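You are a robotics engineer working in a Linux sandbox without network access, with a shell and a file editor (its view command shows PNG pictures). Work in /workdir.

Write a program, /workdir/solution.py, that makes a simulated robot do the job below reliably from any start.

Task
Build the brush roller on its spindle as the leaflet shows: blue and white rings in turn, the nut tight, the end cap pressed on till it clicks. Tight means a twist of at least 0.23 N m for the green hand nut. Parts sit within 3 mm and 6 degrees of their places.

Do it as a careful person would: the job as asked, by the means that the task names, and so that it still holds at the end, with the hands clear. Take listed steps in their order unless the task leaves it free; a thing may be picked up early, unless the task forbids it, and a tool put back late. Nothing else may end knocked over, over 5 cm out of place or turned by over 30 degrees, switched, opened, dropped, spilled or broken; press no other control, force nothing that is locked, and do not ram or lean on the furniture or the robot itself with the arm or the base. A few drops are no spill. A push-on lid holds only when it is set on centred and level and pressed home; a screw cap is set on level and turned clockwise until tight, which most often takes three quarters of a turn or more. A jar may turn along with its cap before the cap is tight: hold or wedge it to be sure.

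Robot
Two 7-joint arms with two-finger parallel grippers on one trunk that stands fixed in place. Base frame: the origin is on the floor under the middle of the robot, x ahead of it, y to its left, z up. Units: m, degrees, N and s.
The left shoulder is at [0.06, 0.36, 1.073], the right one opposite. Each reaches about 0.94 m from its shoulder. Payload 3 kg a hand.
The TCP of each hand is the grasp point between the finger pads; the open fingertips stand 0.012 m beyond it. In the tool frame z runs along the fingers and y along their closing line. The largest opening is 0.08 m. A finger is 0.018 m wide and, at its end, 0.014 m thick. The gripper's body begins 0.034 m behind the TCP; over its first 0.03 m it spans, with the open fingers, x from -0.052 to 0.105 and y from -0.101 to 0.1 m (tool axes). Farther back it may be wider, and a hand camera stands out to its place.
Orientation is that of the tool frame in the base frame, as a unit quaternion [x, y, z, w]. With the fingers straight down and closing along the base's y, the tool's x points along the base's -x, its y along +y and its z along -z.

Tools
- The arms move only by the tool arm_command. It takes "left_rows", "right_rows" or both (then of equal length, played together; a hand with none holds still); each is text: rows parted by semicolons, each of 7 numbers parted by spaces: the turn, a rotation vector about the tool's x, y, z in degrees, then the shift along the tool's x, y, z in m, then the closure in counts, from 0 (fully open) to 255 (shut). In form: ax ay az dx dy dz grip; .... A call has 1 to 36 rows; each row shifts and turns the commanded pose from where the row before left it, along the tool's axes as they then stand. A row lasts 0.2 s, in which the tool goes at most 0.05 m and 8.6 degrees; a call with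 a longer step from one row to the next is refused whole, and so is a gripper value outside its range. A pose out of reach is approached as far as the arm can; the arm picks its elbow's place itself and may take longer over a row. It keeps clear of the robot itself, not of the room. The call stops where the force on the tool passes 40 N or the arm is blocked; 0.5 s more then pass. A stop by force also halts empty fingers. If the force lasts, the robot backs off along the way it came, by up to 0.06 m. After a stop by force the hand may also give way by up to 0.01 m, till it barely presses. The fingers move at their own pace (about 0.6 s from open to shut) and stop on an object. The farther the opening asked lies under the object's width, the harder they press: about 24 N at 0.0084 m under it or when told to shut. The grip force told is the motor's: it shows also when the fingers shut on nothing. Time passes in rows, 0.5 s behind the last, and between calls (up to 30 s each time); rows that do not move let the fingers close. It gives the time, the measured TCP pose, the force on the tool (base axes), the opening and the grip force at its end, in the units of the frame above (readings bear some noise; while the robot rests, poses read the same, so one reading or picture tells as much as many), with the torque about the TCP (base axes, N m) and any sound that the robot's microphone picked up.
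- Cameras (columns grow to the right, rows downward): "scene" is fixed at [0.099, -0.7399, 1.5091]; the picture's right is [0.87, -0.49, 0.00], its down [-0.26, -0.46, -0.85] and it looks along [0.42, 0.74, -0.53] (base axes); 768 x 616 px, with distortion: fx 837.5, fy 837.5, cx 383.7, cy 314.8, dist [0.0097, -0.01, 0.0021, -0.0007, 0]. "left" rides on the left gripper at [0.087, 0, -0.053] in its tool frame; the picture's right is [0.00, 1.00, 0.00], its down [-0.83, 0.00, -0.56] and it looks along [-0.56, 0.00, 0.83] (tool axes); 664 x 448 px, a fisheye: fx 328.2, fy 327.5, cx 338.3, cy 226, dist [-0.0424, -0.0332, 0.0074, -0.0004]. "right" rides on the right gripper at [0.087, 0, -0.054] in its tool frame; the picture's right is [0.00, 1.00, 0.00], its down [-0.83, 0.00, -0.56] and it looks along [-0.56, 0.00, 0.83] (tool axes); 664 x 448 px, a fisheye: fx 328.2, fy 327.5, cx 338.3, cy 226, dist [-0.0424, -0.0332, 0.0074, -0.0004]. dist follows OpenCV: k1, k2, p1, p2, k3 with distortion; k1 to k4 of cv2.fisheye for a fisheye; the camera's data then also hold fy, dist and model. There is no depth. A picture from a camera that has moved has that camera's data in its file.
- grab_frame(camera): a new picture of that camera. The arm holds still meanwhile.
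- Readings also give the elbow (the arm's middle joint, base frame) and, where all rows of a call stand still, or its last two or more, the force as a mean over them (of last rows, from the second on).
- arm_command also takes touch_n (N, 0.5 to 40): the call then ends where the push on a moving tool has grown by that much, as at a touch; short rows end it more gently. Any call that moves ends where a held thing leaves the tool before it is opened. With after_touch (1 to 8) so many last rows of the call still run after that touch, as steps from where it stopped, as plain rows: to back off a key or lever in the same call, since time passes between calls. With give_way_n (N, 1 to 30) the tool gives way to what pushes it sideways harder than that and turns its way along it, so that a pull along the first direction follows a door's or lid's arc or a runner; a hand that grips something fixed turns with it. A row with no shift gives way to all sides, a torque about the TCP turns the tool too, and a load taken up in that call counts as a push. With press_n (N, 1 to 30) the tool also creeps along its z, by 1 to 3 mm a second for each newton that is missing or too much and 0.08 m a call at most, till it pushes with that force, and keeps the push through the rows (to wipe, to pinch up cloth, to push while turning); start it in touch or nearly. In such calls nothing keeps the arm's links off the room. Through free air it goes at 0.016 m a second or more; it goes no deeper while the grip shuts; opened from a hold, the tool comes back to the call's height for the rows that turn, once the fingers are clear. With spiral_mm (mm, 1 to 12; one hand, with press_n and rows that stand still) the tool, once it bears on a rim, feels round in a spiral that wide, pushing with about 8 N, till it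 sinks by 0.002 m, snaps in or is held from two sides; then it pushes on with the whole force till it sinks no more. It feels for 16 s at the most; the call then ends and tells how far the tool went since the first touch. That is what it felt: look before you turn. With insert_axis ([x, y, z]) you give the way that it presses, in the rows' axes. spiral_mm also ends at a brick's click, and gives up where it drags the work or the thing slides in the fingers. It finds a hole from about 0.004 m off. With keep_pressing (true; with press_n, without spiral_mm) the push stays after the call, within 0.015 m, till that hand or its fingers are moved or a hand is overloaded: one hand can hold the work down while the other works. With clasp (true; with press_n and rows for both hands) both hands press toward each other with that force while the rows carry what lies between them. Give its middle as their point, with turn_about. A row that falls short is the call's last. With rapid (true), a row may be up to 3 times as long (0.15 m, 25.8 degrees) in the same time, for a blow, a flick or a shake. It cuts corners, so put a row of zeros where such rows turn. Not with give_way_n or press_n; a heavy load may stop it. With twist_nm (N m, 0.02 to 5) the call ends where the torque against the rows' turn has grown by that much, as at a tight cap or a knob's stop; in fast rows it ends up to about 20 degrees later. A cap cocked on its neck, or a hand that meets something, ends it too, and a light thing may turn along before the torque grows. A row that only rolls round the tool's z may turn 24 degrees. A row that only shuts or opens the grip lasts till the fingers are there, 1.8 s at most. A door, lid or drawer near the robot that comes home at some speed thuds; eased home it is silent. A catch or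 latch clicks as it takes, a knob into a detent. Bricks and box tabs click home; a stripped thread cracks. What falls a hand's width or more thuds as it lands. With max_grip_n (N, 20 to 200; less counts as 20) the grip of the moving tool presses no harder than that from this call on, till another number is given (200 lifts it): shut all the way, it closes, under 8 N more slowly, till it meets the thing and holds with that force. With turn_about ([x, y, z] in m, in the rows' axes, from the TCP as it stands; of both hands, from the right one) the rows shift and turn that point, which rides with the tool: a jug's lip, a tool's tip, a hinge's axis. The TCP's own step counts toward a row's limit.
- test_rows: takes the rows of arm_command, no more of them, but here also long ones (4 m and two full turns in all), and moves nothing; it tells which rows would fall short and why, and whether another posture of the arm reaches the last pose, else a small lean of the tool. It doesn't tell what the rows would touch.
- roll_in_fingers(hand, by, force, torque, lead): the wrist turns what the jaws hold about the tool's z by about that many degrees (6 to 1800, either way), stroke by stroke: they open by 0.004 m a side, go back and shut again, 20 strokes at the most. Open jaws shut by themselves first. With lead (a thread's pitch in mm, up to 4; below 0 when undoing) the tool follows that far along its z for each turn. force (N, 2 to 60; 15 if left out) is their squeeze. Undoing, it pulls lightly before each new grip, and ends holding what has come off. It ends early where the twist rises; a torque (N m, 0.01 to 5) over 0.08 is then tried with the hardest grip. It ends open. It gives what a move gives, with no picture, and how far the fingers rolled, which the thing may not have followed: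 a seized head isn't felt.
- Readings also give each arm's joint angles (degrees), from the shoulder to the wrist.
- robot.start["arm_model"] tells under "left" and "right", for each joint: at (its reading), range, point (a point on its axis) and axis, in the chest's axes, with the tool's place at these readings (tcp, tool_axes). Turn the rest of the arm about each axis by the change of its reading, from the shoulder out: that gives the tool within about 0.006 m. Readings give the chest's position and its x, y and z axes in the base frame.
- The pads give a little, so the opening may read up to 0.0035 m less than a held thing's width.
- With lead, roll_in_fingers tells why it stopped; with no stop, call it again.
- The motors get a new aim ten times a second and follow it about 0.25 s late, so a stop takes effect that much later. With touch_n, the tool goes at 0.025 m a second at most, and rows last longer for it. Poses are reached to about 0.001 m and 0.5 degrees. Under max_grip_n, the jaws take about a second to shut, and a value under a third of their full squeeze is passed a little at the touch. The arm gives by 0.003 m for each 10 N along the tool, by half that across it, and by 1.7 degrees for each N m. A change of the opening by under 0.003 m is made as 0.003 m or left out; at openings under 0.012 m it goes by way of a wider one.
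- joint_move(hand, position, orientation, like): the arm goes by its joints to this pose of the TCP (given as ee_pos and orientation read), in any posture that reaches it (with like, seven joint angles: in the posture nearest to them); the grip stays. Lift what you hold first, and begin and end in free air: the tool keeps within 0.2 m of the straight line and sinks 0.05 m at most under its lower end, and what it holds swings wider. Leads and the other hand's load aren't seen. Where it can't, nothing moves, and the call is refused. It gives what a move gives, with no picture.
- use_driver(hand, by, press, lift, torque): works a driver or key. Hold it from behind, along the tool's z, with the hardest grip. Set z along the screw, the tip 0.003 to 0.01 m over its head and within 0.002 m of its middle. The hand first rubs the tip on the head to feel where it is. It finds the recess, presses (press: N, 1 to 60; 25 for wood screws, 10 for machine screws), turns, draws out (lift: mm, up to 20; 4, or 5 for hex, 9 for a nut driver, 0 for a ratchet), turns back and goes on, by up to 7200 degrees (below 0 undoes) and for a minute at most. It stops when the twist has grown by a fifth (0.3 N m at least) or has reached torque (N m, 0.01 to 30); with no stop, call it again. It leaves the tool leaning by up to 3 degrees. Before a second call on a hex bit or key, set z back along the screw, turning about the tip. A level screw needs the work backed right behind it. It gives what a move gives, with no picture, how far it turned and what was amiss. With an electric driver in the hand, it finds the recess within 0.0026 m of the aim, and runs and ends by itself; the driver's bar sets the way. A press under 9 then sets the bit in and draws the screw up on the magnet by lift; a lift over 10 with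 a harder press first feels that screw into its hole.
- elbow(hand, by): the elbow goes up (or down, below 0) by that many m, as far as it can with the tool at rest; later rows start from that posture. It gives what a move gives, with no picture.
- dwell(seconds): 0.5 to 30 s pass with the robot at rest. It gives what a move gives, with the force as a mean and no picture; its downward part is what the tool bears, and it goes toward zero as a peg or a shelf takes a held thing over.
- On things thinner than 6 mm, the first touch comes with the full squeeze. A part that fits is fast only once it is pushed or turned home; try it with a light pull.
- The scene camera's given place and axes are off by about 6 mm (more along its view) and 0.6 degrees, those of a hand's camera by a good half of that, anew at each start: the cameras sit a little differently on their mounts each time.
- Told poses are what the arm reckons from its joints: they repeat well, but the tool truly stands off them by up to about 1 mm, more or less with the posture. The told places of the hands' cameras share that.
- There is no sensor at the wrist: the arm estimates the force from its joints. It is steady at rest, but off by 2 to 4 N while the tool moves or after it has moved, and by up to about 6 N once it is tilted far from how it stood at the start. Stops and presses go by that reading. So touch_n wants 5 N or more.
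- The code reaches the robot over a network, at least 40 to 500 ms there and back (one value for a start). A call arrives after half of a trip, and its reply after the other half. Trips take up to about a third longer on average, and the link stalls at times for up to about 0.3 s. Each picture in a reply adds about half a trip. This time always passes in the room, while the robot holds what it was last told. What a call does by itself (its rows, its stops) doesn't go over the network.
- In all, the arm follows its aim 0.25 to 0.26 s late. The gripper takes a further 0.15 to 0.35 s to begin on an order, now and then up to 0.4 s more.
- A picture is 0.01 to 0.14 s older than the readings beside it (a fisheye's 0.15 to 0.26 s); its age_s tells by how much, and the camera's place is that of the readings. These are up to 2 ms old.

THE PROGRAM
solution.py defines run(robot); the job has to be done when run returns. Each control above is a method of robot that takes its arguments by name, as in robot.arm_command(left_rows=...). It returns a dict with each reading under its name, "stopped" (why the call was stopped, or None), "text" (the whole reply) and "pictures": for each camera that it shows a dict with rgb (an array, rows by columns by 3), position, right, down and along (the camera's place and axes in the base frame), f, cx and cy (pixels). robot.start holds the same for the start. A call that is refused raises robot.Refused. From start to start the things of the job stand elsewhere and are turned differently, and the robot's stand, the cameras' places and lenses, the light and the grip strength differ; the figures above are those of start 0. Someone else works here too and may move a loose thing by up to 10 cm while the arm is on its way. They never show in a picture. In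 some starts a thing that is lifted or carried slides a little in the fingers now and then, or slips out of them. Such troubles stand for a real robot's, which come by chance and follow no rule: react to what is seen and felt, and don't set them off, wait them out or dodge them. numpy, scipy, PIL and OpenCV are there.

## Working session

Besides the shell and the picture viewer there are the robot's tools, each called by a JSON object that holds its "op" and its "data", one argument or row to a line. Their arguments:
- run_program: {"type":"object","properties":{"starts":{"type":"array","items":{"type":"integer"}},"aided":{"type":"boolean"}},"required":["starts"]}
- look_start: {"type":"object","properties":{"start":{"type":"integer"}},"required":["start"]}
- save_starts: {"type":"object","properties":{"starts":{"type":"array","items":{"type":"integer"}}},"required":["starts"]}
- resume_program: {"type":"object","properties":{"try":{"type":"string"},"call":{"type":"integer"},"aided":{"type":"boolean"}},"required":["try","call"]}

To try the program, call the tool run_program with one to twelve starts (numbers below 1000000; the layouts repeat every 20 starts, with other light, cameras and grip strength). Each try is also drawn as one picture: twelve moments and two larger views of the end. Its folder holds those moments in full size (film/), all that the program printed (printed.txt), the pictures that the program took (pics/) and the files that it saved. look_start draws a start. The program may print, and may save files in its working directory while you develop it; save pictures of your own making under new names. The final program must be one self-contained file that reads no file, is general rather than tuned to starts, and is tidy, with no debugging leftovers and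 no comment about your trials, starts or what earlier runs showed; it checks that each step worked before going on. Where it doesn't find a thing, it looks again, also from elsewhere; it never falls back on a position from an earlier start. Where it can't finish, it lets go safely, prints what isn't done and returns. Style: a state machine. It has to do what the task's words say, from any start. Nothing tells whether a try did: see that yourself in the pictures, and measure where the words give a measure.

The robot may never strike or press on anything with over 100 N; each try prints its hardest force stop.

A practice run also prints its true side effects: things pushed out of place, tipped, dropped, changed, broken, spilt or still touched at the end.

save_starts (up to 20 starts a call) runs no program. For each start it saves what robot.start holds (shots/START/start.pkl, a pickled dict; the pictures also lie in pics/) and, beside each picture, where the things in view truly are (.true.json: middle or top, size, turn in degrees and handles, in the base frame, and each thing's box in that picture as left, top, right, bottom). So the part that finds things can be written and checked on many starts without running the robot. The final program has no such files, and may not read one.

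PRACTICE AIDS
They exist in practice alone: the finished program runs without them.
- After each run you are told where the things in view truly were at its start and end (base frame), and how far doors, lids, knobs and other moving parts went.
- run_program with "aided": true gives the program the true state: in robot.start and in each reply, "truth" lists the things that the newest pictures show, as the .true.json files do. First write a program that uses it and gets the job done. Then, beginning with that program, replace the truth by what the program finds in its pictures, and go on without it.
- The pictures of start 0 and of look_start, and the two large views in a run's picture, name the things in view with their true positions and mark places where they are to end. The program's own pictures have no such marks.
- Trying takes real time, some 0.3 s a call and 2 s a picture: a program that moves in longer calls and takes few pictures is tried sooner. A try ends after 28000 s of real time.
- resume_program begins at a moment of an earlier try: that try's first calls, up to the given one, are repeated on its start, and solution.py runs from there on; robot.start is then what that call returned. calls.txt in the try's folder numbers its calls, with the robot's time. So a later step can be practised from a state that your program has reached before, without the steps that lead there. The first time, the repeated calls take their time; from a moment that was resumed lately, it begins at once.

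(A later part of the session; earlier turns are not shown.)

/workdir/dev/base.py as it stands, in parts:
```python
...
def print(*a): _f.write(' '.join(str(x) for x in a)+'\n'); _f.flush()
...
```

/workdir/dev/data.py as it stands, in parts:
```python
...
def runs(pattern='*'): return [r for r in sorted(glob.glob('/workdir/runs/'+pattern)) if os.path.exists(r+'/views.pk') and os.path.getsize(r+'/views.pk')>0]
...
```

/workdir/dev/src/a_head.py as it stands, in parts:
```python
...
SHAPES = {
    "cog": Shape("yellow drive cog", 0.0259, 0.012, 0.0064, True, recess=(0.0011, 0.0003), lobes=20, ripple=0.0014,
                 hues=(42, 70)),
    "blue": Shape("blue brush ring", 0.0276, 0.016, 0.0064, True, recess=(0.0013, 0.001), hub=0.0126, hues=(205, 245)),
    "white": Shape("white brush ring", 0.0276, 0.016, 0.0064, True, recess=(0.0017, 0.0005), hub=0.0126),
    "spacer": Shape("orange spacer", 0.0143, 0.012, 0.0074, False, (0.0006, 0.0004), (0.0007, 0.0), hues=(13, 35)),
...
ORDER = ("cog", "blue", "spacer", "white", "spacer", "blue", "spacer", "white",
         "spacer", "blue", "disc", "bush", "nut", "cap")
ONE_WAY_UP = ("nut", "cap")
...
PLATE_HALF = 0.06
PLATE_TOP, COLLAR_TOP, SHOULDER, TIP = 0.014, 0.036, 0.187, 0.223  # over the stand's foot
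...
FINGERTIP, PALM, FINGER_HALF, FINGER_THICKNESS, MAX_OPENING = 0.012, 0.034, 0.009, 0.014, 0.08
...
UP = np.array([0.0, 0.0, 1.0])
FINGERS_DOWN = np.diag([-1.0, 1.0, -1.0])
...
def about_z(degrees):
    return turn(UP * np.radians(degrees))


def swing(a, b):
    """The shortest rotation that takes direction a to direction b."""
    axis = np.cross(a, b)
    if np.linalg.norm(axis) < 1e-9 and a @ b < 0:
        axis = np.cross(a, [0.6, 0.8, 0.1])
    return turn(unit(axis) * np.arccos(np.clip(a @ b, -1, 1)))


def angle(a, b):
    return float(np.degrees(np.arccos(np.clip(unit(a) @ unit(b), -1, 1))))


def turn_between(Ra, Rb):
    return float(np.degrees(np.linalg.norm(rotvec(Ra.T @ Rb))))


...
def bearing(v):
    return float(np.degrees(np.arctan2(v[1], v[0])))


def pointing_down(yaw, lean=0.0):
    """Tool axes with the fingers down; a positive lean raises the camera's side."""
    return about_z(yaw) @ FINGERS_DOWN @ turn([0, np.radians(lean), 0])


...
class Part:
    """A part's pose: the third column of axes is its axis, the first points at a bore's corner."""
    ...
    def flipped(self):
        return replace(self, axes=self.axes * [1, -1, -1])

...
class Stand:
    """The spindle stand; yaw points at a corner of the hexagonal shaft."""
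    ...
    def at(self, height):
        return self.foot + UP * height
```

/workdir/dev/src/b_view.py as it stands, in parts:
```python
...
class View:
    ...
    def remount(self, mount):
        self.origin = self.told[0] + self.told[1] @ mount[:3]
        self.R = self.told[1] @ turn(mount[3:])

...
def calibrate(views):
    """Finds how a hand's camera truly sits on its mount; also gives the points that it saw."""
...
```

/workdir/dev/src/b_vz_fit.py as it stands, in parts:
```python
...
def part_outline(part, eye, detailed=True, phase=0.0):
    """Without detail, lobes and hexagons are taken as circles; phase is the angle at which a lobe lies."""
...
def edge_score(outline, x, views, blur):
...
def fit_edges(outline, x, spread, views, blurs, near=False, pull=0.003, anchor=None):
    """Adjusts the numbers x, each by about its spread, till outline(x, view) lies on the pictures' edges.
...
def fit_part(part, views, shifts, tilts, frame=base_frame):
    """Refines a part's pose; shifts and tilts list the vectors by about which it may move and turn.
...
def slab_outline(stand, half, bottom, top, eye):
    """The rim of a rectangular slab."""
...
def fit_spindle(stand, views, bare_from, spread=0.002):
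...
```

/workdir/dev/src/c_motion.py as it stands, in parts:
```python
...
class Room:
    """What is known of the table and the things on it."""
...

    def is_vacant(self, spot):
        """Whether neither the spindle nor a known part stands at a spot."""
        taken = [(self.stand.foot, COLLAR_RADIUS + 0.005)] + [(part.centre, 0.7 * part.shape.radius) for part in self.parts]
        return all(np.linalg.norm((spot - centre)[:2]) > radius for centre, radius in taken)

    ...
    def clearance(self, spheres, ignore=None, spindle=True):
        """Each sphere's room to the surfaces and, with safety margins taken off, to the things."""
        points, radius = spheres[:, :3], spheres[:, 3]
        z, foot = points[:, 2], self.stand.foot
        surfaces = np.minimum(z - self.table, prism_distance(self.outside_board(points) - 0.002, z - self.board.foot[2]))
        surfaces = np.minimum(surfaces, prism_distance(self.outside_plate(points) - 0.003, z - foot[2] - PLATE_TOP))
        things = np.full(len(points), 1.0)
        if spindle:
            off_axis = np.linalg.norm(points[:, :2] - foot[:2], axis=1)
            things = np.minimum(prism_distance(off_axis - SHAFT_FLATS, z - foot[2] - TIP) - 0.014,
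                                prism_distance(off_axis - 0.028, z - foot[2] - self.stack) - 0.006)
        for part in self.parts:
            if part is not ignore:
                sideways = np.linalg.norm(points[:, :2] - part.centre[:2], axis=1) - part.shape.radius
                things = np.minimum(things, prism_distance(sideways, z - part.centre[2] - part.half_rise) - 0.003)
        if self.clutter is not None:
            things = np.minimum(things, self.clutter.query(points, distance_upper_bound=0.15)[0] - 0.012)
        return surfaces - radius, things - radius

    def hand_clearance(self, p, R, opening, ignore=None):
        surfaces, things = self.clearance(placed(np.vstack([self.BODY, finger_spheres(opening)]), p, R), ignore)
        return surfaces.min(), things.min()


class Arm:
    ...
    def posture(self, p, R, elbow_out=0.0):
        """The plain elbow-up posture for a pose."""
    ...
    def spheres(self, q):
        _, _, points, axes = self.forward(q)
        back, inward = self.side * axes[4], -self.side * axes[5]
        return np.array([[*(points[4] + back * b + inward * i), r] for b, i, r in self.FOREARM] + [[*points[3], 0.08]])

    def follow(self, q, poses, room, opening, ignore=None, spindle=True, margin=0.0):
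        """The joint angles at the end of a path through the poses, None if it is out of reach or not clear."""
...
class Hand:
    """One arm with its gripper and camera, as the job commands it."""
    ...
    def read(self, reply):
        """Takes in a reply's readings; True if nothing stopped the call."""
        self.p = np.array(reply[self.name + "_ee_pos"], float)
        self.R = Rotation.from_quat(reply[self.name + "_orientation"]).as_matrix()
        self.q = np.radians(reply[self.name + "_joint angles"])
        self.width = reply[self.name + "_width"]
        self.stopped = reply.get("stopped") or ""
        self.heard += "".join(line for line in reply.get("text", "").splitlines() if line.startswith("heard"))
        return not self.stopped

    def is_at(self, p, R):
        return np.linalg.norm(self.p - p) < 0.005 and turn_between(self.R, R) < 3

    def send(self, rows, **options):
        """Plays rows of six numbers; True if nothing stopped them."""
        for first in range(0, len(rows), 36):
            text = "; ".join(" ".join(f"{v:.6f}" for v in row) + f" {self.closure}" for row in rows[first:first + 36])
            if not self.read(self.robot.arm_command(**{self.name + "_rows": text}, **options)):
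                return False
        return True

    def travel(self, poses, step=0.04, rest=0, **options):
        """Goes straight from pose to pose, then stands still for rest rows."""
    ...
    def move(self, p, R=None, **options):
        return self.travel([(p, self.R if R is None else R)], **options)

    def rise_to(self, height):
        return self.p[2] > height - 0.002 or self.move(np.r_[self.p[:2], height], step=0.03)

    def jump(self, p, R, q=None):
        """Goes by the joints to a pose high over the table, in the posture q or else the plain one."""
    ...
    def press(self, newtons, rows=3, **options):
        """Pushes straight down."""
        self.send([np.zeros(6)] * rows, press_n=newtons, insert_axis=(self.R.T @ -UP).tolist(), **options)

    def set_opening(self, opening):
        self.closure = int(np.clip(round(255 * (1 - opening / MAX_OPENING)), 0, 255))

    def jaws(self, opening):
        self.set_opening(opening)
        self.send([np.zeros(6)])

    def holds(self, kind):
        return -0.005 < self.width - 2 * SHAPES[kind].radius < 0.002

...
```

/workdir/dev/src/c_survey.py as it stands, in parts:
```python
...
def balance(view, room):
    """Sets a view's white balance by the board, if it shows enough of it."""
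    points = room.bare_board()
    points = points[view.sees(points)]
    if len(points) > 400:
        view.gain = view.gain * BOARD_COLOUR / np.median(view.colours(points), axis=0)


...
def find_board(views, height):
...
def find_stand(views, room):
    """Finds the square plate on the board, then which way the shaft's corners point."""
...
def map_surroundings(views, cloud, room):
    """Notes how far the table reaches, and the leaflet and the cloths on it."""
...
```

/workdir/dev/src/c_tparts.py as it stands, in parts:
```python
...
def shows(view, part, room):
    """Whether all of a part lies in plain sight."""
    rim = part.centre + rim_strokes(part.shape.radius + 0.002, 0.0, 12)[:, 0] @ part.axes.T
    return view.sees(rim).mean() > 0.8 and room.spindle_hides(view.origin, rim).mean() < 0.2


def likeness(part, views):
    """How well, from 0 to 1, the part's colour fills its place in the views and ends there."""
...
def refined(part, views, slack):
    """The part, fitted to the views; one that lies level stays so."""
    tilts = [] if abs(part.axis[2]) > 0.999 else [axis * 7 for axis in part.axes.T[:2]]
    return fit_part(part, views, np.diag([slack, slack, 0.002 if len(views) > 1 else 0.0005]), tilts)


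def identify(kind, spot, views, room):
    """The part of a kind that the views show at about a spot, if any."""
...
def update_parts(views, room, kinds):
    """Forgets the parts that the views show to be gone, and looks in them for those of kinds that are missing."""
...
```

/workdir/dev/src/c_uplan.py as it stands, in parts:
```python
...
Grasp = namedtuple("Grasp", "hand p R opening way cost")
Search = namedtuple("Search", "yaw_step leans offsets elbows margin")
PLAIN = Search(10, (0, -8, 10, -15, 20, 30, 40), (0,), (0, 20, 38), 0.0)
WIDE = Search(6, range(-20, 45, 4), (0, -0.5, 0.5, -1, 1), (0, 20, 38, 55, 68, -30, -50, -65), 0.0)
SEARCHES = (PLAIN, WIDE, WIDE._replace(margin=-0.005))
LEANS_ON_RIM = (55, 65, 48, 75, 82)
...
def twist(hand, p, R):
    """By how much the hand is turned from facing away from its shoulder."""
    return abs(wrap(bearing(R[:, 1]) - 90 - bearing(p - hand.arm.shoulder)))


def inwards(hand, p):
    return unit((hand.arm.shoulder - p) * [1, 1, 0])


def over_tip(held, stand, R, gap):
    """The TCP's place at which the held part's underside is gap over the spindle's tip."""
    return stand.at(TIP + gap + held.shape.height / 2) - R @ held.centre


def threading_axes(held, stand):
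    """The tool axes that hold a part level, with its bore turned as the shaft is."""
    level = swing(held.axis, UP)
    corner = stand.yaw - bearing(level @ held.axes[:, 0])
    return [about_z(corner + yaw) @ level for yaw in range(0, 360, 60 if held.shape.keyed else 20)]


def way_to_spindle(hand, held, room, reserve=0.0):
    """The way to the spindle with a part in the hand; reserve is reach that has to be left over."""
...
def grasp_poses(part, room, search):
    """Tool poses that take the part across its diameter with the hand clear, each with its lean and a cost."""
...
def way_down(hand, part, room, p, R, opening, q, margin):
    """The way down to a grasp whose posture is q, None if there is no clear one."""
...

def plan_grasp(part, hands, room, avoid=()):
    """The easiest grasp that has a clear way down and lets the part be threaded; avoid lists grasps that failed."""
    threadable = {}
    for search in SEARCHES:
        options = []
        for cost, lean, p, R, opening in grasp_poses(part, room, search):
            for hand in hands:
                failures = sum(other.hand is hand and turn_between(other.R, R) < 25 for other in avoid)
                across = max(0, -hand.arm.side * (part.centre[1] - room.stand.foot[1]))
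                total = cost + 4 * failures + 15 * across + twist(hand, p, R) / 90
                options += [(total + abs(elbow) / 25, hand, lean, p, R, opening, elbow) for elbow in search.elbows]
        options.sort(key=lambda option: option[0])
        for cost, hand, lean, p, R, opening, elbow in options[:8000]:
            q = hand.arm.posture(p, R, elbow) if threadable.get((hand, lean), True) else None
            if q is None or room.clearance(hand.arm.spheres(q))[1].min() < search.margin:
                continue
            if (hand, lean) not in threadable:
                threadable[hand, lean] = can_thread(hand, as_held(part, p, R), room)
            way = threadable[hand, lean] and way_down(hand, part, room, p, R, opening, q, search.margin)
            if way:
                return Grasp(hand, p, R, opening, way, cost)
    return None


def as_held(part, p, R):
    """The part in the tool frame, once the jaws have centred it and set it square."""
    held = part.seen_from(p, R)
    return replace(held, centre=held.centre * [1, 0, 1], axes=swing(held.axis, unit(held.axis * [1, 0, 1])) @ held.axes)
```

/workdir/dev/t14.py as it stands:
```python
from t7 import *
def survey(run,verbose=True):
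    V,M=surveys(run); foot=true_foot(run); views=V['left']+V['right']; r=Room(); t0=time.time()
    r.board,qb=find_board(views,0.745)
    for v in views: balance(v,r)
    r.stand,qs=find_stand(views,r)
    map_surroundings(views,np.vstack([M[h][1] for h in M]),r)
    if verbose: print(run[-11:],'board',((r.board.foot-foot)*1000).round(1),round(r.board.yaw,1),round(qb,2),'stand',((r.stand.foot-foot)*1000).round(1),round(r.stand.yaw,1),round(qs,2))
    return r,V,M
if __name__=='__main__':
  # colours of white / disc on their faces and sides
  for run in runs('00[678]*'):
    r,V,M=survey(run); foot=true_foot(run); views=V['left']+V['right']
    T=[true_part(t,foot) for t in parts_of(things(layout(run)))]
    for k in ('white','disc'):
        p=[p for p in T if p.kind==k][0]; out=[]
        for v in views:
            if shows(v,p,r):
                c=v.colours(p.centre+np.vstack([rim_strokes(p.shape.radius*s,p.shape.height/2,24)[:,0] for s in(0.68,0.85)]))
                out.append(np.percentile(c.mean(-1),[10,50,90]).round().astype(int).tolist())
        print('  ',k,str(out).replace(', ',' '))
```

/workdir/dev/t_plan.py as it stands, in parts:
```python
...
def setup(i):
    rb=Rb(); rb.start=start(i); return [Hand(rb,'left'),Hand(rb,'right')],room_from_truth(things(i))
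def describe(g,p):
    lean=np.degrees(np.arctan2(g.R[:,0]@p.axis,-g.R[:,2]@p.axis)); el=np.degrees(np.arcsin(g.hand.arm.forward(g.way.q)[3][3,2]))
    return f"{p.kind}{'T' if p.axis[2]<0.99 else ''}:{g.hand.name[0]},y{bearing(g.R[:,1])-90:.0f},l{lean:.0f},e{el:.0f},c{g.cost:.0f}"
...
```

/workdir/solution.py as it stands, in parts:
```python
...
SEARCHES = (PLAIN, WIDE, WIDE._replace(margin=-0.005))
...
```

```bash
cd /workdir/dev; cat > t16.py <<'EOF'
from t_plan import *
for i in (0,10,17):
  hands,r=setup(i)
  for h in hands:
    print(i,h.name,[(l,int(can_thread(h,Part('spacer',np.array([0,0,0.006]),pointing_down(0,l).T),r)),int(can_thread(h,Part('blue',np.array([0,0,0.006]),pointing_down(0,l).T),r))) for l in (-20,-15,-8,0,10,20,30,40,48,55,65,75,82)])
hands,r=setup(0)
can_thread=lambda *a:True
for stack in (0.064,0.092,0.148):
  r.stack=stack
  for p in r.parts:
    if p.kind=='spacer':
        t=time.time(); g=plan_grasp(p,hands,r); print(stack,p.centre,g and describe(g,p),round(time.time()-t))
EOF
python t16.py
```

```text
0 left [(-20, 1, 1), (-15, 1, 1), (-8, 1, 1), (0, 1, 1), (10, 1, 1), (20, 1, 1), (30, 1, 1), (40, 1, 1), (48, 1, 1), (55, 1, 1), (65, 1, 1), (75, 1, 1), (82, 1, 1)]
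0 right [(-20, 1, 1), (-15, 1, 1), (-8, 0, 0), (0, 0, 0), (10, 1, 1), (20, 1, 1), (30, 1, 1), (40, 1, 1), (48, 1, 1), (55, 1, 1), (65, 1, 1), (75, 1, 1), (82, 1, 1)]
10 left [(-20, 1, 1), (-15, 1, 1), (-8, 1, 0), (0, 1, 1), (10, 1, 1), (20, 1, 1), (30, 1, 1), (40, 1, 1), (48, 1, 1), (55, 1, 1), (65, 1, 1), (75, 1, 1), (82, 1, 1)]
10 right [(-20, 1, 1), (-15, 1, 1), (-8, 1, 1), (0, 1, 1), (10, 1, 1), (20, 1, 1), (30, 1, 1), (40, 1, 1), (48, 1, 1), (55, 1, 1), (65, 1, 1), (75, 1, 1), (82, 1, 1)]
17 left [(-20, 1, 1), (-15, 1, 1), (-8, 1, 1), (0, 1, 1), (10, 1, 1), (20, 1, 1), (30, 1, 1), (40, 1, 1), (48, 1, 1), (55, 1, 1), (65, 1, 1), (75, 1, 1), (82, 1, 1)]
17 right [(-20, 1, 1), (-15, 1, 1), (-8, 1, 1), (0, 1, 1), (10, 1, 1), (20, 1, 1), (30, 1, 1), (40, 1, 1), (48, 1, 1), (55, 1, 1), (65, 1, 1), (75, 1, 1), (82, 1, 1)]
0.064 [0.734 0.416 0.756] spacer:l,y0,l0,e0,c0 0
0.064 [0.524 0.378 0.746] spacer:l,y0,l0,e0,c0 0
0.064 [0.807 0.085 0.756] None 10
0.064 [ 0.784 -0.053  0.756] spacer:r,y-210,l10,e1,c3 0
0.092 [0.734 0.416 0.756] spacer:l,y0,l0,e0,c0 0
0.092 [0.524 0.378 0.746] spacer:l,y0,l0,e0,c0 0
0.092 [0.807 0.085 0.756] None 10
0.092 [ 0.784 -0.053  0.756] spacer:r,y-210,l10,e1,c3 0
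0.148 [0.734 0.416 0.756] spacer:l,y0,l0,e0,c0 0
0.148 [0.524 0.378 0.746] spacer:l,y0,l0,e0,c0 0
0.148 [0.807 0.085 0.756] None 10
0.148 [ 0.784 -0.053  0.756] spacer:r,y-210,l10,e1,c3 0
```

```bash
cd /workdir/dev; cat > t17.py <<'EOF'
from t_plan import *
from t14 import survey
hands,r=setup(0)
r2,V,M=survey('/workdir/runs/006_start20'); r.clutter=r2.clutter
r.stack=0.064
p=[p for p in r.parts if p.kind=='spacer' and p.centre[0]>0.8][0]
for search in SEARCHES:
  G=list(grasp_poses(p,r,search)); print(len(G))
  C=Counter(); best=[]
  for cost,lean,pp,R,op in G:
    if abs((R.T@(p.centre-pp))[1])>0.001: continue
    for h in hands:
        for e in search.elbows:
            q=h.arm.posture(pp,R,e)
            if q is None: C['reach']+=1; continue
            c=r.clearance(h.arm.spheres(q))[1].min()
            if c<search.margin: C['arm']+=1; continue
            w=way_down(h,p,r,pp,R,op,q,search.margin)
            C['ok' if w else 'way']+=1; best.append((h.name,round(bearing(R[:,1])-90),lean,e,round(c*1000),round(r.hand_clearance(pp,R,op,p)[1]*1000),bool(w)))
  print(C,best[:30])
EOF
python t17.py
```

```text
006_start20 board [-0.1  0.7 -0.6] 0.1 0.28 stand [ 0.1  0.3 -0.6] -0.3 0.33
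106
Counter({'reach': 508, 'arm': 128}) []
1575
Counter({'reach': 5244, 'arm': 1040, 'ok': 4}) [('left', 12, -20, -65, 2, 4, True), ('left', 18, -20, -65, 4, 2, True), ('left', -168, 20, -65, 2, 4, True), ('left', -162, 20, -65, 5, 2, True)]
2069
Counter({'reach': 7075, 'arm': 1289, 'ok': 35, 'way': 1}) [('left', 6, -20, -50, -5, -4, True), ('left', 6, -20, -65, 0, -4, True), ('left', 12, -20, -50, -3, 4, True), ('left', 12, -20, -65, 2, 4, True), ('left', 18, -20, -50, -1, 2, True), ('left', 18, -20, -65, 4, 2, True), ('left', 24, -20, -50, 0, -2, True), ('left', 24, -20, -65, 6, -2, True), ('left', 30, -20, -50, 1, -4, True), ('left', 30, -20, -65, 8, -4, True), ('left', 18, -16, -65, -4, 10, True), ('left', 24, -16, -65, -2, 6, True), ('left', 30, -16, -65, 0, 1, True), ('left', 36, -16, -50, -5, -3, True), ('left', 36, -16, -65, 1, -3, True), ('left', -162, 16, -65, -4, 10, True), ('left', -156, 16, -65, -2, 6, True), ('left', -150, 16, -65, 0, 1, True), ('left', -144, 16, -50, -4, -3, True), ('left', -144, 16, -65, 1, -3, True), ('left', -174, 20, -50, -5, -4, True), ('left', -174, 20, -65, 0, -4, True), ('left', -168, 20, -50, -3, 4, True), ('left', -168, 20, -65, 2, 4, True), ('left', -162, 20, -50, -1, 2, True), ('left', -162, 20, -65, 5, 2, True), ('left', -156, 20, -50, 0, -2, True), ('left', -156, 20, -65, 6, -2, True), ('left', -150, 20, -50, 1, -4, True), ('left', -150, 20, -65, 8, -4, True)]
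```

```bash
cd /workdir/dev; cat > t18.py <<'EOF'
from t_plan import *
from t14 import survey
hands,r=setup(0)
r2,V,M=survey('/workdir/runs/006_start20'); r.clutter=r2.clutter
r.stack=float(sys.argv[1])
p=[p for p in r.parts if p.kind=='spacer' and p.centre[0]>0.8][0]
res=[]
for lean in range(-24,56,4):
  for yaw in range(-180,180,6):
    R=pointing_down(yaw,lean); best=None
    for aside in (0,-0.02,0.02,-0.01,0.01):
      pp=p.centre-R[:,2]*0.008-UP*(0.006+0.004*R[2,2]-0.009*abs(R[2,0])-0.002)+R[:,1]*aside
      s,t=r.hand_clearance(pp,R,2*(0.0143+0.005+abs(aside)),p)
      if s>0 and (best is None or t>best[0]+0.001): best=(t,pp,aside)
    if best is None or best[0]<-0.012: continue
    for h in hands:
      for e in (0,20,38,55,-30,-50,-65):
        q=h.arm.posture(best[1],R,e)
        if q is None: 
            if e==0: break
            continue
        c=r.clearance(h.arm.spheres(q))[1].min()
        res.append((round(min(c,best[0])*1000),h.name,yaw,lean,e,best[2],round(c*1000),round(best[0]*1000)))
res.sort(reverse=True)
print(res[:8]); print([x for x in res if abs(x[4])<=38][:12]); print([x for x in res if x[1]=='right'][:12])
EOF
time python t18.py 0.064
```

```text
006_start20 board [-0.1  0.7 -0.6] 0.1 0.28 stand [ 0.1  0.3 -0.6] -0.3 0.33
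[(13, 'left', 12, -20, -65, -0.02, 13, 13), (13, 'left', -168, 20, -65, 0.02, 13, 13), (12, 'left', 18, -20, -65, -0.02, 14, 12), (12, 'left', -162, 20, -65, 0.02, 14, 12), (9, 'left', 24, -20, -65, -0.02, 14, 9), (9, 'left', -156, 20, -65, 0.02, 15, 9), (8, 'left', 36, -16, -65, -0.02, 8, 9), (8, 'left', 30, -16, -65, -0.02, 8, 11)]
[(6, 'right', 6, -24, 38, -0.02, 48, 6), (6, 'right', 6, -24, 20, -0.02, 42, 6), (6, 'right', 6, -24, 0, -0.02, 33, 6), (6, 'right', 6, -24, -30, -0.02, 15, 6), (6, 'right', -174, 24, 38, 0.02, 48, 6), (6, 'right', -174, 24, 20, 0.02, 42, 6), (6, 'right', -174, 24, 0, 0.02, 33, 6), (6, 'right', -174, 24, -30, 0.02, 15, 6), (5, 'right', 18, -24, 38, -0.02, 50, 5), (5, 'right', 18, -24, 20, -0.02, 42, 5), (5, 'right', 18, -24, 0, -0.02, 31, 5), (5, 'right', 18, -24, -30, -0.02, 10, 5)]
[(6, 'right', 6, -24, 38, -0.02, 48, 6), (6, 'right', 6, -24, 20, -0.02, 42, 6), (6, 'right', 6, -24, 0, -0.02, 33, 6), (6, 'right', 6, -24, -30, -0.02, 15, 6), (6, 'right', 6, -24, -50, -0.02, 7, 6), (6, 'right', -174, 24, 38, 0.02, 48, 6), (6, 'right', -174, 24, 20, 0.02, 42, 6), (6, 'right', -174, 24, 0, 0.02, 33, 6), (6, 'right', -174, 24, -30, 0.02, 15, 6), (6, 'right', -174, 24, -50, 0.02, 7, 6), (5, 'right', 18, -24, 38, -0.02, 50, 5), (5, 'right', 18, -24, 20, -0.02, 42, 5)]
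real	0m10.883s
user	0m10.298s
sys	0m0.748s
```

```bash
cd /workdir/dev; python - <<'EOF'
s=open('src/c_uplan.py').read()
i=s.index('def plan_grasp'); j=s.index('def as_held')
s=s[:i]+'''def plan_grasp(part, hands, room, avoid=()):
    """The easiest grasp that has a clear way down and lets the part be threaded; avoid lists grasps that failed."""
    threadable = {}
    for search in SEARCHES:
        options, out_of_reach = [], set()
        for number, (cost, lean, p, R, opening) in enumerate(grasp_poses(part, room, search)):
            for hand in hands:
                failures = sum(other.hand is hand and turn_between(other.R, R) < 25 for other in avoid)
                across = max(0, -hand.arm.side * (part.centre[1] - room.stand.foot[1]))
                total = cost + 4 * failures + 15 * across + twist(hand, p, R) / 90
                options += [(total + abs(elbow) / 15, number, hand, lean, p, R, opening, elbow) for elbow in search.elbows]
        for cost, number, hand, lean, p, R, opening, elbow in sorted(options, key=lambda option: option[0]):
            if (number, hand) in out_of_reach or threadable.get((hand, lean)) is False:
                continue
            q = hand.arm.posture(p, R, elbow)
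            if q is None:
                out_of_reach.add((number, hand))
            elif room.clearance(hand.arm.spheres(q))[1].min() > search.margin:
                if (hand, lean) not in threadable:
                    threadable[hand, lean] = can_thread(hand, as_held(part, p, R), room)
                if threadable[hand, lean] and (way := way_down(hand, part, room, p, R, opening, q, search.margin)):
                    return Grasp(hand, p, R, opening, way, cost)
    return None


'''+s[j:]
s=s.replace('''WIDE = Search(6, range(-20, 45, 4), (0, -0.5, 0.5, -1, 1), (0, 20, 38, 55, 68, -30, -50, -65), 0.0)
SEARCHES = (PLAIN, WIDE, WIDE._replace(margin=-0.005))''','''WIDE = Search(6, range(-24, 53, 4), (0, -0.5, 0.5, -1, 1), (0, 20, 38), 0.0)
SEARCHES = (PLAIN, WIDE, WIDE._replace(elbows=(0, 20, 38, 55, -30, -50, -65), margin=-0.006))''')
open('src/c_uplan.py','w').write(s)
EOF
cat > t17.py <<'EOF'
from t_plan import *
from t14 import survey
hands,r=setup(0)
r2,V,M=survey('/workdir/runs/006_start20')
for cl in (r.clutter,r2.clutter):
  r.clutter=cl
  r.stack=0.064
  p=[p for p in r.parts if p.kind=='spacer' and p.centre[0]>0.8][0]
  t=time.time(); g=plan_grasp(p,hands,r); print(g and describe(g,p),g and g.opening,time.time()-t)
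EOF
python t17.py
```

```text
006_start20 board [-0.1  0.7 -0.6] 0.1 0.28 stand [ 0.1  0.3 -0.6] -0.3 0.33
spacer:r,y-168,l24,e2,c9 0.0663 4.564072608947754
spacer:r,y-168,l24,e2,c9 0.0663 8.14628291130066
```

```bash
cd /workdir/dev; cat >> src/c_tparts.py <<'EOF'


def still_there(part, view, room):
    """Whether a view leaves no doubt that a part lies where it is thought to."""
    if not shows(view, part, room):
        return True
    seen = refined(part, [view], 0.003)
    return np.linalg.norm(seen.centre - part.centre) < 0.006 and likeness(seen, [view]) > 0.5


def find_on_spindle(kind, views, room):
    """The part of a kind that sits on the spindle over the stack, if the views show one."""
    half = SHAPES[kind].height / 2
    poses = [Part(kind, room.stand.at(z + half)) for z in np.arange(min(room.stack, TIP - 0.009), TIP + 0.002, 0.002)]

    def fit(pose):
        return likeness(pose, views) + 2 * edge_score(lambda _, view: part_outline(pose, view.origin, False), None, views, 2)

    slack = 0.0007 * len(views)
    part = fit_part(max(poses, key=fit), views, np.diag([slack, slack, 0.002]), [])
    return part if part.quality > 0.25 and likeness(part, views) > 0.25 else None
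EOF
cat >> src/c_survey.py <<'EOF'


def track_stand(view, room):
    """The stand as a view shows it now, None if it is no longer near its place."""
    def outline(x, view):
        return slab_outline(Stand(np.r_[x[:2], room.stand.foot[2]], x[2]), (PLATE_HALF, PLATE_HALF), 0, PLATE_TOP, view.origin)

    x, quality = fit_edges(outline, [*room.stand.foot[:2], room.stand.yaw], [0.003, 0.003, 3], [view], (3, 1.5, 0.7))
    return Stand(np.r_[x[:2], room.stand.foot[2]], x[2]) if quality > 0.2 else None
EOF
cat > src/d_job.py <<'EOF'


# ---------------------------------------------------------------- the job

# x, y (towards the hand's own side), z, yaw (likewise) and lean of the poses from which a hand looks over the table
LOOKOUTS = ((0.50, 0.24, 1.08, 0, 10), (0.64, 0.26, 1.06, 75, 10), (0.68, 0.24, 1.06, 0, 0),
            (0.64, 0.20, 1.06, -80, 10), (0.60, 0.10, 1.06, -10, -25), (0.56, 0.06, 1.08, -10, 20))
NUT_TORQUE, THREAD_LEAD = 0.35, 1.25
TOUCH = 6


class Job:
    """Each state is a method that returns the next state; LIMITS says how often one may run for one part."""
    LIMITS = {"survey": 3, "search": 5, "choose": 14, "align": 8, "reseat": 3, "tighten": 4, "press_cap": 4}

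    def __init__(self, robot):
        self.robot = robot
        self.hands = [Hand(robot, "left"), Hand(robot, "right")]
        self.hand = None  # the one that is at work; the other is parked
        self.room = Room()
        self.step = 0
        self.part = self.grasp = None  # the part in question as it lies, and how it is taken
        self.held = None  # the part in the jaws, in the tool frame
        self.stud = None  # the stand as the working hand's camera places it
        self.fastened = False
        self.failed_grasps, self.runs = [], Counter()

    def run(self):
        state = self.survey
        while state:
            self.runs[state.__name__] += 1
            if self.runs[state.__name__] > self.LIMITS.get(state.__name__, 50):
                print(f"Giving up after repeated attempts to {state.__name__.replace('_', ' ')}.")
                state = self.finish
            state = state()

    @property
    def kind(self):
        return ORDER[self.step]

    # ------------------------------------------------------------ shared moves

    def park(self, hand):
        hand.rise_to(self.room.safe_height if self.room.stand else 1.06)
        hand.jump(np.array([0.42, 0.47 * hand.arm.side, 1.1]), FINGERS_DOWN)

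    def use(self, hand):
        if self.hand not in (None, hand):
            self.park(self.hand)
        self.hand = hand

    def look_from(self, p, R):
        view = self.hand.look_from(p, R)
        if self.room.stand:
            balance(view, self.room)
            self.hand.gain = view.gain
        return view

    def look_round(self, hand, aside=0.0):
        self.use(hand)
        self.park(hand)
        side = hand.arm.side
        return [self.look_from(np.array([x, y * side + aside, z]), pointing_down(yaw * side, lean))
                for x, y, z, yaw, lean in LOOKOUTS]

    def go_over(self, way):
        """Brings the working hand to the start of a way."""
        self.hand.rise_to(self.room.safe_height)
        return self.hand.jump(*way.hover, way.q)

    def come_upright(self):
        """Brings a hand that can do so over the spindle with its fingers straight down; gives the way on."""
        nut = Part("nut", np.array([0, 0, 0.0045]), FINGERS_DOWN)
        for hand in sorted(self.hands, key=lambda hand: hand is not self.hand):
            if way := way_to_spindle(hand, nut, self.room, reserve=0.008):
                self.use(hand)
                return way if self.go_over(way) else None
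        return None

    def straddle(self):
        """Sets the open fingers round the part on top of the spindle; gives that part, None if that fails."""
        way = self.come_upright()
        if way is None:
            return None
        hand, shape, R = self.hand, SHAPES[self.kind], way.hover[1]
        hand.set_opening(2 * shape.radius + 0.016)
        part = find_on_spindle(self.kind, [self.look_from(*pose) for pose in way.looks], self.room)
        if part is None:
            return None
        goal = part.centre + UP * (FINGERTIP - shape.height / 2)
        for height in (TIP + 0.035, TIP + 0.025):
            hand.move(np.r_[goal[:2], self.room.stand.foot[2] + height], R)
        self.lower_to(goal, R)
        return part if hand.is_at(goal, R) else None

    def lower_to(self, p, R):
        """Goes down gently; a touch that the force does not bear out is passed over."""
        for _ in range(3):
            if self.hand.move(p, R, step=0.005, touch_n=TOUCH + 1) or self.hand.is_pushed():
                break

    def leave_spindle(self):
        self.hand.jaws(max(self.hand.width, 2 * SHAPES[self.kind].radius + 0.016))
        self.held = None
        self.hand.rise_to(self.room.stand.at(TIP + 0.05)[2])

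    def depth(self):
        """How far the held part's underside is below the spindle's tip."""
        return (over_tip(self.held, self.stud, self.hand.R, 0.0) - self.hand.p)[2]

    def push_on(self):
        """Takes the held part down the spindle, feeling for the way where it catches; True if it got far enough."""
        hand, goal = self.hand, DEPTHS[self.kind]
        if self.depth() < goal - 0.0025:
            hand.move(hand.p - UP * (goal - self.depth()), step=0.005, touch_n=TOUCH)
        if self.depth() < goal - 0.0025 and hand.holds(self.kind):
            hand.press(8, spiral_mm=3)
        return self.depth() > goal - 0.0025 or not hand.holds(self.kind)

    # ------------------------------------------------------------ states

    def survey(self):
        """Calibrates both hands' cameras and maps the board, the stand, the surroundings and the parts."""
        room, views, clouds = self.room, [], []
        for hand in self.hands:
            hand.set_opening(MAX_OPENING)
            self.park(hand)
        for hand in self.hands:
            own = self.look_round(hand, aside=(0.0, 0.08, -0.08)[self.runs["survey"] - 1])
            hand.mount, cloud = calibrate(own)
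            views += own
            clouds.append(cloud)
        cloud = np.vstack(clouds)
        room.board, board_quality = find_board(views, 0.745)
        for view in views:
            balance(view, room)
        stand, stand_quality = find_stand(views, room)
        if min(board_quality, stand_quality) < 0.18:
            return self.survey
        room.stand = stand
        map_surroundings(views, cloud, room)
        update_parts(views, room, ORDER)
        return self.choose

    def search(self):
        """Looks over the table again for the stand and for the parts that are missing."""
        room, views = self.room, []
        for hand in sorted(self.hands, key=lambda hand: hand is not self.hand):
            if not self.held:
                hand.set_opening(MAX_OPENING)
            views += self.look_round(hand, room.stand.foot[1] + (0.0, 0.1, -0.1)[(self.runs["search"] - 1) % 3])
            stand, quality = find_stand(views, room)
            if quality > 0.18:
                room.stand = stand
            update_parts(views, room, ORDER[self.step:])
            if any(part.kind == self.kind for part in room.parts):
                break
        return self.choose

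    def choose(self):
        """Picks the next part; of several alike the hardest to get at goes first, while the stack is low."""
        lying = [part for part in self.room.parts if part.kind == self.kind]
        if self.kind not in ONE_WAY_UP:
            lying += [part.flipped() for part in lying if part.on_rim]
        plans = [(plan_grasp(part, self.hands, self.room, self.failed_grasps), part) for part in lying]
        plans = [plan for plan in plans if plan[0]]
        if not plans:
            self.room.forget(*lying)
            return self.search
        self.grasp, self.part = max(plans, key=lambda plan: plan[0].cost)
        return self.approach

    def approach(self):
        """Comes down over the part, looking on the way whether it still lies there."""
        room, grasp, hand = self.room, self.grasp, self.grasp.hand
        self.use(hand)
        hand.set_opening(grasp.opening)
        path = grasp.way.looks + [(grasp.p, grasp.R)]
        if not self.go_over(grasp.way) or hand.arm.follow(hand.q, path, room, grasp.opening, self.part, margin=-0.008) is None:
            self.failed_grasps.append(grasp)
            return self.choose
        views = []
        for pose in [grasp.way.hover] + grasp.way.looks:
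            views.append(self.look_from(*pose))
            if not hand.is_at(*pose):
                self.failed_grasps.append(grasp)
                return self.withdraw
            if not still_there(self.part, views[-1], room):
                room.forget(self.part)
                update_parts(views[-1:], room, ORDER[self.step:])
                return self.withdraw
        seen = identify(self.kind, self.part.centre, views[1:], room)
        if seen and self.kind not in ONE_WAY_UP and seen.axis @ self.part.axis < 0:
            seen = seen.flipped()
        room.forget(self.part)
        room.parts += [seen] if seen else []
        if not seen or np.linalg.norm(seen.centre - self.part.centre) > 0.006 or angle(seen.axis, self.part.axis) > 7:
            return self.withdraw
        tilt = swing(self.part.axis, seen.axis)
        self.grasp = grasp._replace(p=seen.centre + tilt @ (grasp.p - self.part.centre), R=tilt @ grasp.R)
        self.part = seen
        return self.take

    def withdraw(self):
        """Goes back up the way it came."""
        way = self.grasp.way
        self.hand.travel([pose for pose in way.looks[::-1] + [way.hover] if pose[0][2] > self.hand.p[2] - 0.003])
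        if not self.held:
            return self.choose
        return self.align if self.hand.holds(self.kind) else self.lost

    def take(self):
        hand, grasp = self.hand, self.grasp
        floor = self.room.hand_clearance(grasp.p, grasp.R, grasp.opening, self.part)[0]
        self.lower_to(grasp.p + UP * max(0.0, 0.0008 - floor), grasp.R)
        if hand.is_at(grasp.p, grasp.R):
            hand.jaws(0.0)
        self.room.forget(self.part)
        if hand.closure == 255 and hand.holds(self.kind):
            self.held = as_held(self.part, hand.p, hand.R)
        else:
            hand.jaws(grasp.opening)
            self.failed_grasps.append(grasp)
            self.room.parts.append(self.part)
        return self.withdraw

    def lost(self):
        """The part has left the jaws: lets it come to rest, then sees whether it fell on the spindle or beside it."""
        print(f"The {SHAPES[self.kind].label} slipped from the fingers.")
        self.held = None
        self.robot.dwell(seconds=3)
        return self.check

    def align(self):
        """Carries the part to the spindle and measures both of them in the same two pictures."""
        hand, room = self.hand, self.room
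        way = way_to_spindle(hand, self.held, room)
        if way is None:
            return self.put_back
        arrived = self.go_over(way)
        views = [self.look_from(*pose) for pose in way.looks if arrived and hand.holds(self.kind)]
        if not hand.holds(self.kind):
            return self.lost
        if not arrived:
            return self.align
        retry = self.runs["align"] > 1
        held = fit_part(self.held, views, np.diag([0.002 if retry else 0.001, 0.001, 0.003]) @ hand.R,
                        [(0, 6 if retry else 2.5, 0)], tool_frame)
        if held.quality < 0.3:
            return self.align if not retry else self.put_back
        # The jaws hold the part in their middle, so what is seen of an offset is the camera's own.
        hand.mount[0] -= 0.7 * held.centre[1]
        self.held = replace(held, centre=held.centre * [1, 0.3, 1])
        for view in views:
            view.remount(hand.mount)
        self.stud, quality = fit_spindle(room.stand, views, room.stack, 0.004 if retry else 0.002)
        if quality < 0.2:
            return self.align if not retry else self.put_back
        return self.thread

    def thread(self):
        """Lowers the part over the stud and on to the shaft."""
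        hand = self.hand
        R = min(threading_axes(self.held, self.stud), key=lambda R: turn_between(R, hand.R))
        if not self.held.shape.keyed:
            R = swing(hand.R @ self.held.axis, UP) @ hand.R
        for gap in (0.02, 0.011, 0.003):
            hand.move(over_tip(self.held, self.stud, R, gap), R)
        hand.heard = ""
        return self.release if self.push_on() else self.ease_on

    def ease_on(self):
        """A keyed part that rests on the shaft's shoulder is turned a little; any other is aligned anew."""
        hand, level = self.hand, self.hand.R
        if self.held.shape.keyed and self.depth() > TIP - SHOULDER - 0.004:
            for yaw in (12, -12, 24, -24):
                R = about_z(yaw) @ level
                hand.move(over_tip(self.held, self.stud, hand.R, SHOULDER - TIP + 0.004), step=0.005)
                hand.move(over_tip(self.held, self.stud, R, SHOULDER - TIP + 0.004), R)
                if self.push_on():
                    return self.release
        hand.move(over_tip(self.held, self.stud, hand.R, STUD_LOOK), step=0.005, touch_n=10)
        if self.depth() > 0:
            return self.release
        return self.align if hand.holds(self.kind) else self.lost

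    def release(self):
        self.leave_spindle()
        return self.check

    def check(self):
        """Looks from the side whether the part sits in its place on the spindle."""
        hand, room = self.hand, self.room
        towards = inwards(hand, room.stand.foot)
        pose = np.r_[(room.stand.foot + 0.07 * towards)[:2], room.safe_height], pointing_down(bearing(-towards))
        hand.rise_to(room.safe_height)
        hand.jump(*pose)
        hand.set_opening(MAX_OPENING)
        view = self.look_from(*pose)
        room.stand = track_stand(view, room) or room.stand
        self.part = find_on_spindle(self.kind, [view], room)
        if self.part is None:
            update_parts([view], room, ORDER[self.step:])
            return self.choose
        bottom = self.part.centre[2] - self.part.shape.height / 2 - room.stand.foot[2]
        if self.kind == "nut" and not (self.fastened and bottom < room.stack + 0.004):
            return self.tighten
        if self.kind == "cap" and not self.fastened:
            return self.press_cap
        if bottom > max(room.stack + 0.006, TIP - 0.046):
            return self.reseat
        return self.next_part

    def reseat(self):
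        """Takes hold again of a part that has not slid down."""
        part = self.straddle()
        if part:
            self.hand.jaws(0.0)
        if not part or not self.hand.holds(self.kind):
            return self.release
        self.held = as_held(part, self.hand.p, self.hand.R)
        self.stud = replace(self.room.stand, foot=np.r_[part.centre[:2], self.room.stand.foot[2]])
        return self.release if self.push_on() else self.ease_on

    def tighten(self):
        """Runs the nut down till the twist has reached its torque twice in a row."""
        hand_stops, straddled = 0, self.straddle()
        for _ in range(6 if straddled else 0):
            self.hand.read(self.robot.roll_in_fingers(
                hand=self.hand.name, by=180 if hand_stops else 1800, force=20, torque=NUT_TORQUE, lead=THREAD_LEAD))
            hand_stops = hand_stops + 1 if "torque" in self.hand.stopped else 0
            if hand_stops == 2 or self.hand.p[2] < self.room.stand.at(self.room.stack + 0.004)[2]:
                break
        self.fastened = hand_stops == 2
        return self.release

    def press_cap(self):
        """Presses the cap home with the shut fingertips, till it is heard to snap."""
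        self.fastened = any("snap" in hand.heard for hand in self.hands)
        if not self.fastened and (way := self.come_upright()):
            hand, top = self.hand, self.part.centre + UP * self.part.shape.height / 2
            hand.heard = ""
            hand.jaws(0.0)
            hand.move(top + UP * (FINGERTIP + 0.015), way.hover[1])
            hand.move(top + UP * (FINGERTIP - 0.004), step=0.003, touch_n=TOUCH)
            hand.press(min(30, 22 + 4 * self.runs["press_cap"]), rows=10)
            self.fastened = "snap" in hand.heard
            hand.rise_to(top[2] + 0.04)
        return self.check

    def next_part(self):
        print(f"Step {self.step + 1}: the {SHAPES[self.kind].label} is in its place.")
        self.room.stack += SHAPES[self.kind].height + (0.0035 if self.kind == "disc" else 0)
        self.step += 1
        self.fastened, self.failed_grasps, self.runs = False, [], Counter()
        return self.choose if self.step < len(ORDER) else self.finish

    def set_down(self):
        """Lays the held part back where it was taken from."""
        hand, grasp = self.hand, self.grasp
        self.go_over(grasp.way)
        hand.travel(grasp.way.looks)
        self.lower_to(grasp.p, grasp.R)
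        hand.jaws(grasp.opening)
        self.held = None
        self.withdraw()

    def put_back(self):
        self.set_down()
        self.failed_grasps.append(self.grasp)
        return self.search

    def finish(self):
        if self.held:
            self.set_down()
        if self.hand:
            self.park(self.hand)
        left = ", ".join(SHAPES[kind].label for kind in ORDER[self.step:])
        print(f"Not done: {left}." if left else "The brush roller is built.")


def run(robot):
    Job(robot).run()
EOF
python - <<'EOF'
s=open('src/c_motion.py').read()
s=s.replace('''    def is_vacant(''','''    def forget(self, *parts):
        self.parts = [known for known in self.parts if not any(known.centre is part.centre for part in parts)]

    def is_vacant(''')
s=s.replace('''            if part is not ignore:''','''            if ignore is None or part.centre is not ignore.centre:''')
s=s.replace('''        self.stopped = reply.get''','''        self.lift = reply[self.name + "_force"][2]
        self.stopped = reply.get''')
s=s.replace('''    def send(self, rows''','''    def is_pushed(self):
        """Whether something bears on the tool from below."""
        return self.lift > 5

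    def send(self, rows''')
open('src/c_motion.py','w').write(s)
EOF
grep -h "STOP\|heard" ../runs/00[78]*/log.txt | cut -c1-260 | head -40; grep -h "truth" ../runs/008_start43/log.txt | tail -5
```

```text
#75 90s l {'touch_n': 6} p=[0.6402, 0.0344, 0.9507] e=[-54.8, 0.5, -0.1] F=[1.0, -1.7, 2.0] Mz=0.02 w=0.0508 STOP  the force on the tool changed by as much as was asked 
#76 95s l {'press_n': 8, 'spiral_mm': 3, 'insert_axis': [-0.006, 0.001, 1.0]} p=[0.64, 0.0354, 0.9393] e=[-54.7, 0.3, 0.5] F=[0.2, -0.2, 2.1] Mz=0.04 w=0.0508 STOP  it sank and bears again, or is held from two sides ['the left tool went since the first touch: 
#80 98s l  p=[0.64, 0.0354, 0.9435] e=[-54.8, 0.4, 0.0] F=[0.5, -0.3, 1.2] Mz=-0.05 w=0.0667  ['heard: thud']
#122 138s l  p=[0.6392, 0.0352, 0.9456] e=[-10.1, -8.2, -0.1] F=[-0.2, 1.8, 2.9] Mz=-0.01 w=0.071  ['heard: thud']
#77 93s l  p=[0.6417, 0.0345, 0.9442] e=[-30.9, 9.9, 0.4] F=[0.4, -1.3, -2.1] Mz=0.1 w=0.0671  ['heard: thud']
#119 132s l  p=[0.6394, 0.035, 0.9439] e=[-1.3, 0.1, 0.1] F=[2.1, -1.6, -0.7] Mz=0.09 w=0.0704  ['heard: thud']
#158 168s l  p=[0.6405, 0.0353, 0.9436] e=[-56.1, 0.1, -0.1] F=[1.8, -0.4, 0.4] Mz=0.1 w=0.0446  ['heard: thud']
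#201 211s r  p=[0.6401, 0.0367, 0.9434] e=[59.0, -0.2, 0.1] F=[0.1, 1.0, 1.4] Mz=0.01 w=0.0704  ['heard: thud']
#80 109s l  p=[0.6396, -0.0645, 0.944] e=[-33.1, 0.1, -0.0] F=[0.6, -0.2, -0.7] Mz=-0.03 w=0.0673  ['heard: thud']
#122 157s l  p=[0.6404, -0.0646, 0.9434] e=[-7.2, -0.2, 0.5] F=[1.4, -0.5, -0.3] Mz=0.0 w=0.0706  ['heard: thud']
#164 204s l  p=[0.6396, -0.0653, 0.9428] e=[-7.0, -0.1, -0.3] F=[-0.2, 0.6, -0.1] Mz=-0.04 w=0.0449  ['heard: thud']
#207 253s r  p=[0.6396, -0.0651, 0.9439] e=[50.8, 0.0, 0.0] F=[-1.8, -0.6, 1.4] Mz=0.06 w=0.0713  ['heard: thud']
#231 283s l  p=[0.6322, 0.1413, 1.056] e=[14.3, 21.2, -19.6] F=[-1.3, 1.3, -0.4] Mz=0.1 w=0.0 STOP  the held thing left the tool ['heard: thud']
#70 86s l  p=[0.6399, 0.0849, 0.9436] e=[-23.2, 0.3, -0.1] F=[-0.1, 3.5, 1.8] Mz=-0.09 w=0.0667  ['heard: thud']
#100 118s l  p=[0.6403, 0.085, 0.9435] e=[-49.0, -0.3, -0.1] F=[0.3, 1.3, 0.4] Mz=-0.11 w=0.071  ['heard: thud']
#132 151s l  p=[0.642, 0.0826, 0.9438] e=[-43.1, 20.2, -0.3] F=[-0.1, 1.5, 0.9] Mz=0.08 w=0.0449  ['heard: thud']
#165 188s r  p=[0.6398, 0.0855, 0.9434] e=[29.0, -0.7, 0.0] F=[1.0, 0.6, 2.3] Mz=0.08 w=0.0713  ['heard: thud']
#356 388s l {'touch_n': 6} p=[0.64, 0.0842, 0.9505] e=[-17.0, 0.0, 0.2] F=[0.2, 1.3, 1.2] Mz=-0.05 w=0.0547 STOP  the force on the tool changed by as much as was asked 
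#357 393s l {'press_n': 8, 'spiral_mm': 3, 'insert_axis': [0.002, -0.002, 1.0]} p=[0.6402, 0.0862, 0.9384] e=[-16.9, -0.2, -0.1] F=[-1.4, 2.4, 2.1] Mz=-0.07 w=0.0547 STOP  it sank and bears again, or is held from two sides ['the left tool went since the first 
#471 674s r roll{'by': 1800, 'force': 20, 'torque': 0.3, 'lead': 1.25} p=[0.6398, 0.0845, 0.9588] e=[84.3, 0.5, 0.1] F=[0.4, 1.1, 1.1] Mz=0.17 w=0.0535 STOP the twist at the wrist rose to the torque asked for ['fingers rolled: 250.0', 'strokes: 4']
#503 707s r {'press_n': 25, 'spiral_mm': 3, 'insert_axis': [-0.002, -0.001, 1.0]} p=[0.6398, 0.0847, 0.9763] e=[62.9, -0.1, -0.2] F=[-1.2, 1.2, 2.9] Mz=0.13 w=0.0163 STOP  it sank and bears again, or is held from two sides ['the right tool went since the first
#70 115s l  p=[0.6392, -0.0141, 0.9423] e=[-21.1, 0.2, 0.2] F=[-0.1, 1.1, 3.9] Mz=0.16 w=0.0676  ['heard: thud']
#102 160s l  p=[0.6408, -0.0153, 0.9437] e=[-3.4, 0.5, -0.1] F=[1.2, -0.5, 1.6] Mz=0.06 w=0.0708  ['heard: thud']
#134 204s l  p=[0.6391, -0.0139, 0.9457] e=[-16.3, -7.8, 0.2] F=[0.0, 0.5, 3.0] Mz=0.18 w=0.0448  ['heard: thud']
#167 274s r  p=[0.64, -0.0148, 0.9435] e=[11.5, 0.2, 0.1] F=[-2.4, 1.0, 1.2] Mz=0.17 w=0.071  ['heard: thud']
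#393 620s r {'touch_n': 6} p=[0.6399, -0.0151, 0.95] e=[30.4, 0.2, 0.1] F=[3.2, 0.3, -3.5] Mz=0.07 w=0.0546 STOP  the force on the tool changed by as much as was asked 
#394 636s r {'press_n': 8, 'spiral_mm': 3, 'insert_axis': [-0.004, -0.0, 1.0]} p=[0.6398, -0.015, 0.9392] e=[31.3, -0.7, 0.3] F=[5.7, 0.6, -3.0] Mz=0.13 w=0.0546 STOP  it sank and bears again, or is held from two sides ['the right tool went since the first tou
#477 920s r roll{'by': 1800, 'force': 20, 'torque': 0.3, 'lead': 1.25} p=[0.6398, -0.0153, 0.9609] e=[56.5, 0.5, 0.1] F=[0.8, -2.4, -0.6] Mz=-0.06 w=0.0544 STOP the twist at the wrist rose to the torque asked for ['fingers rolled: 250.0', 'strokes: 4']
#70 92s l  p=[0.6911, 0.0854, 0.9439] e=[-15.1, -0.2, -0.1] F=[-0.9, 2.0, -0.2] Mz=0.44 w=0.0667  ['heard: thud']
#99 127s l  p=[0.689, 0.0851, 0.9451] e=[-15.8, -8.0, -0.4] F=[-0.4, 1.8, -0.1] Mz=0.45 w=0.0708  ['heard: thud']
#131 162s l  p=[0.6898, 0.0857, 0.9436] e=[-50.3, 0.1, -0.0] F=[0.6, 1.1, 0.6] Mz=0.42 w=0.0448  ['heard: thud']
#164 202s r  p=[0.6896, 0.0843, 0.9428] e=[48.0, -0.3, -0.2] F=[1.0, -0.3, 0.6] Mz=0.09 w=0.0709  ['heard: thud']
   truth [([0.64, 0.086, 0.917], -90.0), ([0.64, 0.085, 0.861], -90.0)]
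   truth [([0.64, 0.085, 0.929], 30.0), ([0.64, 0.085, 0.861], -90.0)]
   truth [([0.64, 0.086, 0.943], -149.0), ([0.64, 0.085, 0.861], -90.0)]
   truth [([0.64, 0.085, 0.956], -171.0), ([0.64, 0.085, 0.861], -90.0)]
   truth [([0.64, 0.085, 0.972], -32.0), ([0.64, 0.085, 0.861], -90.0)]
```

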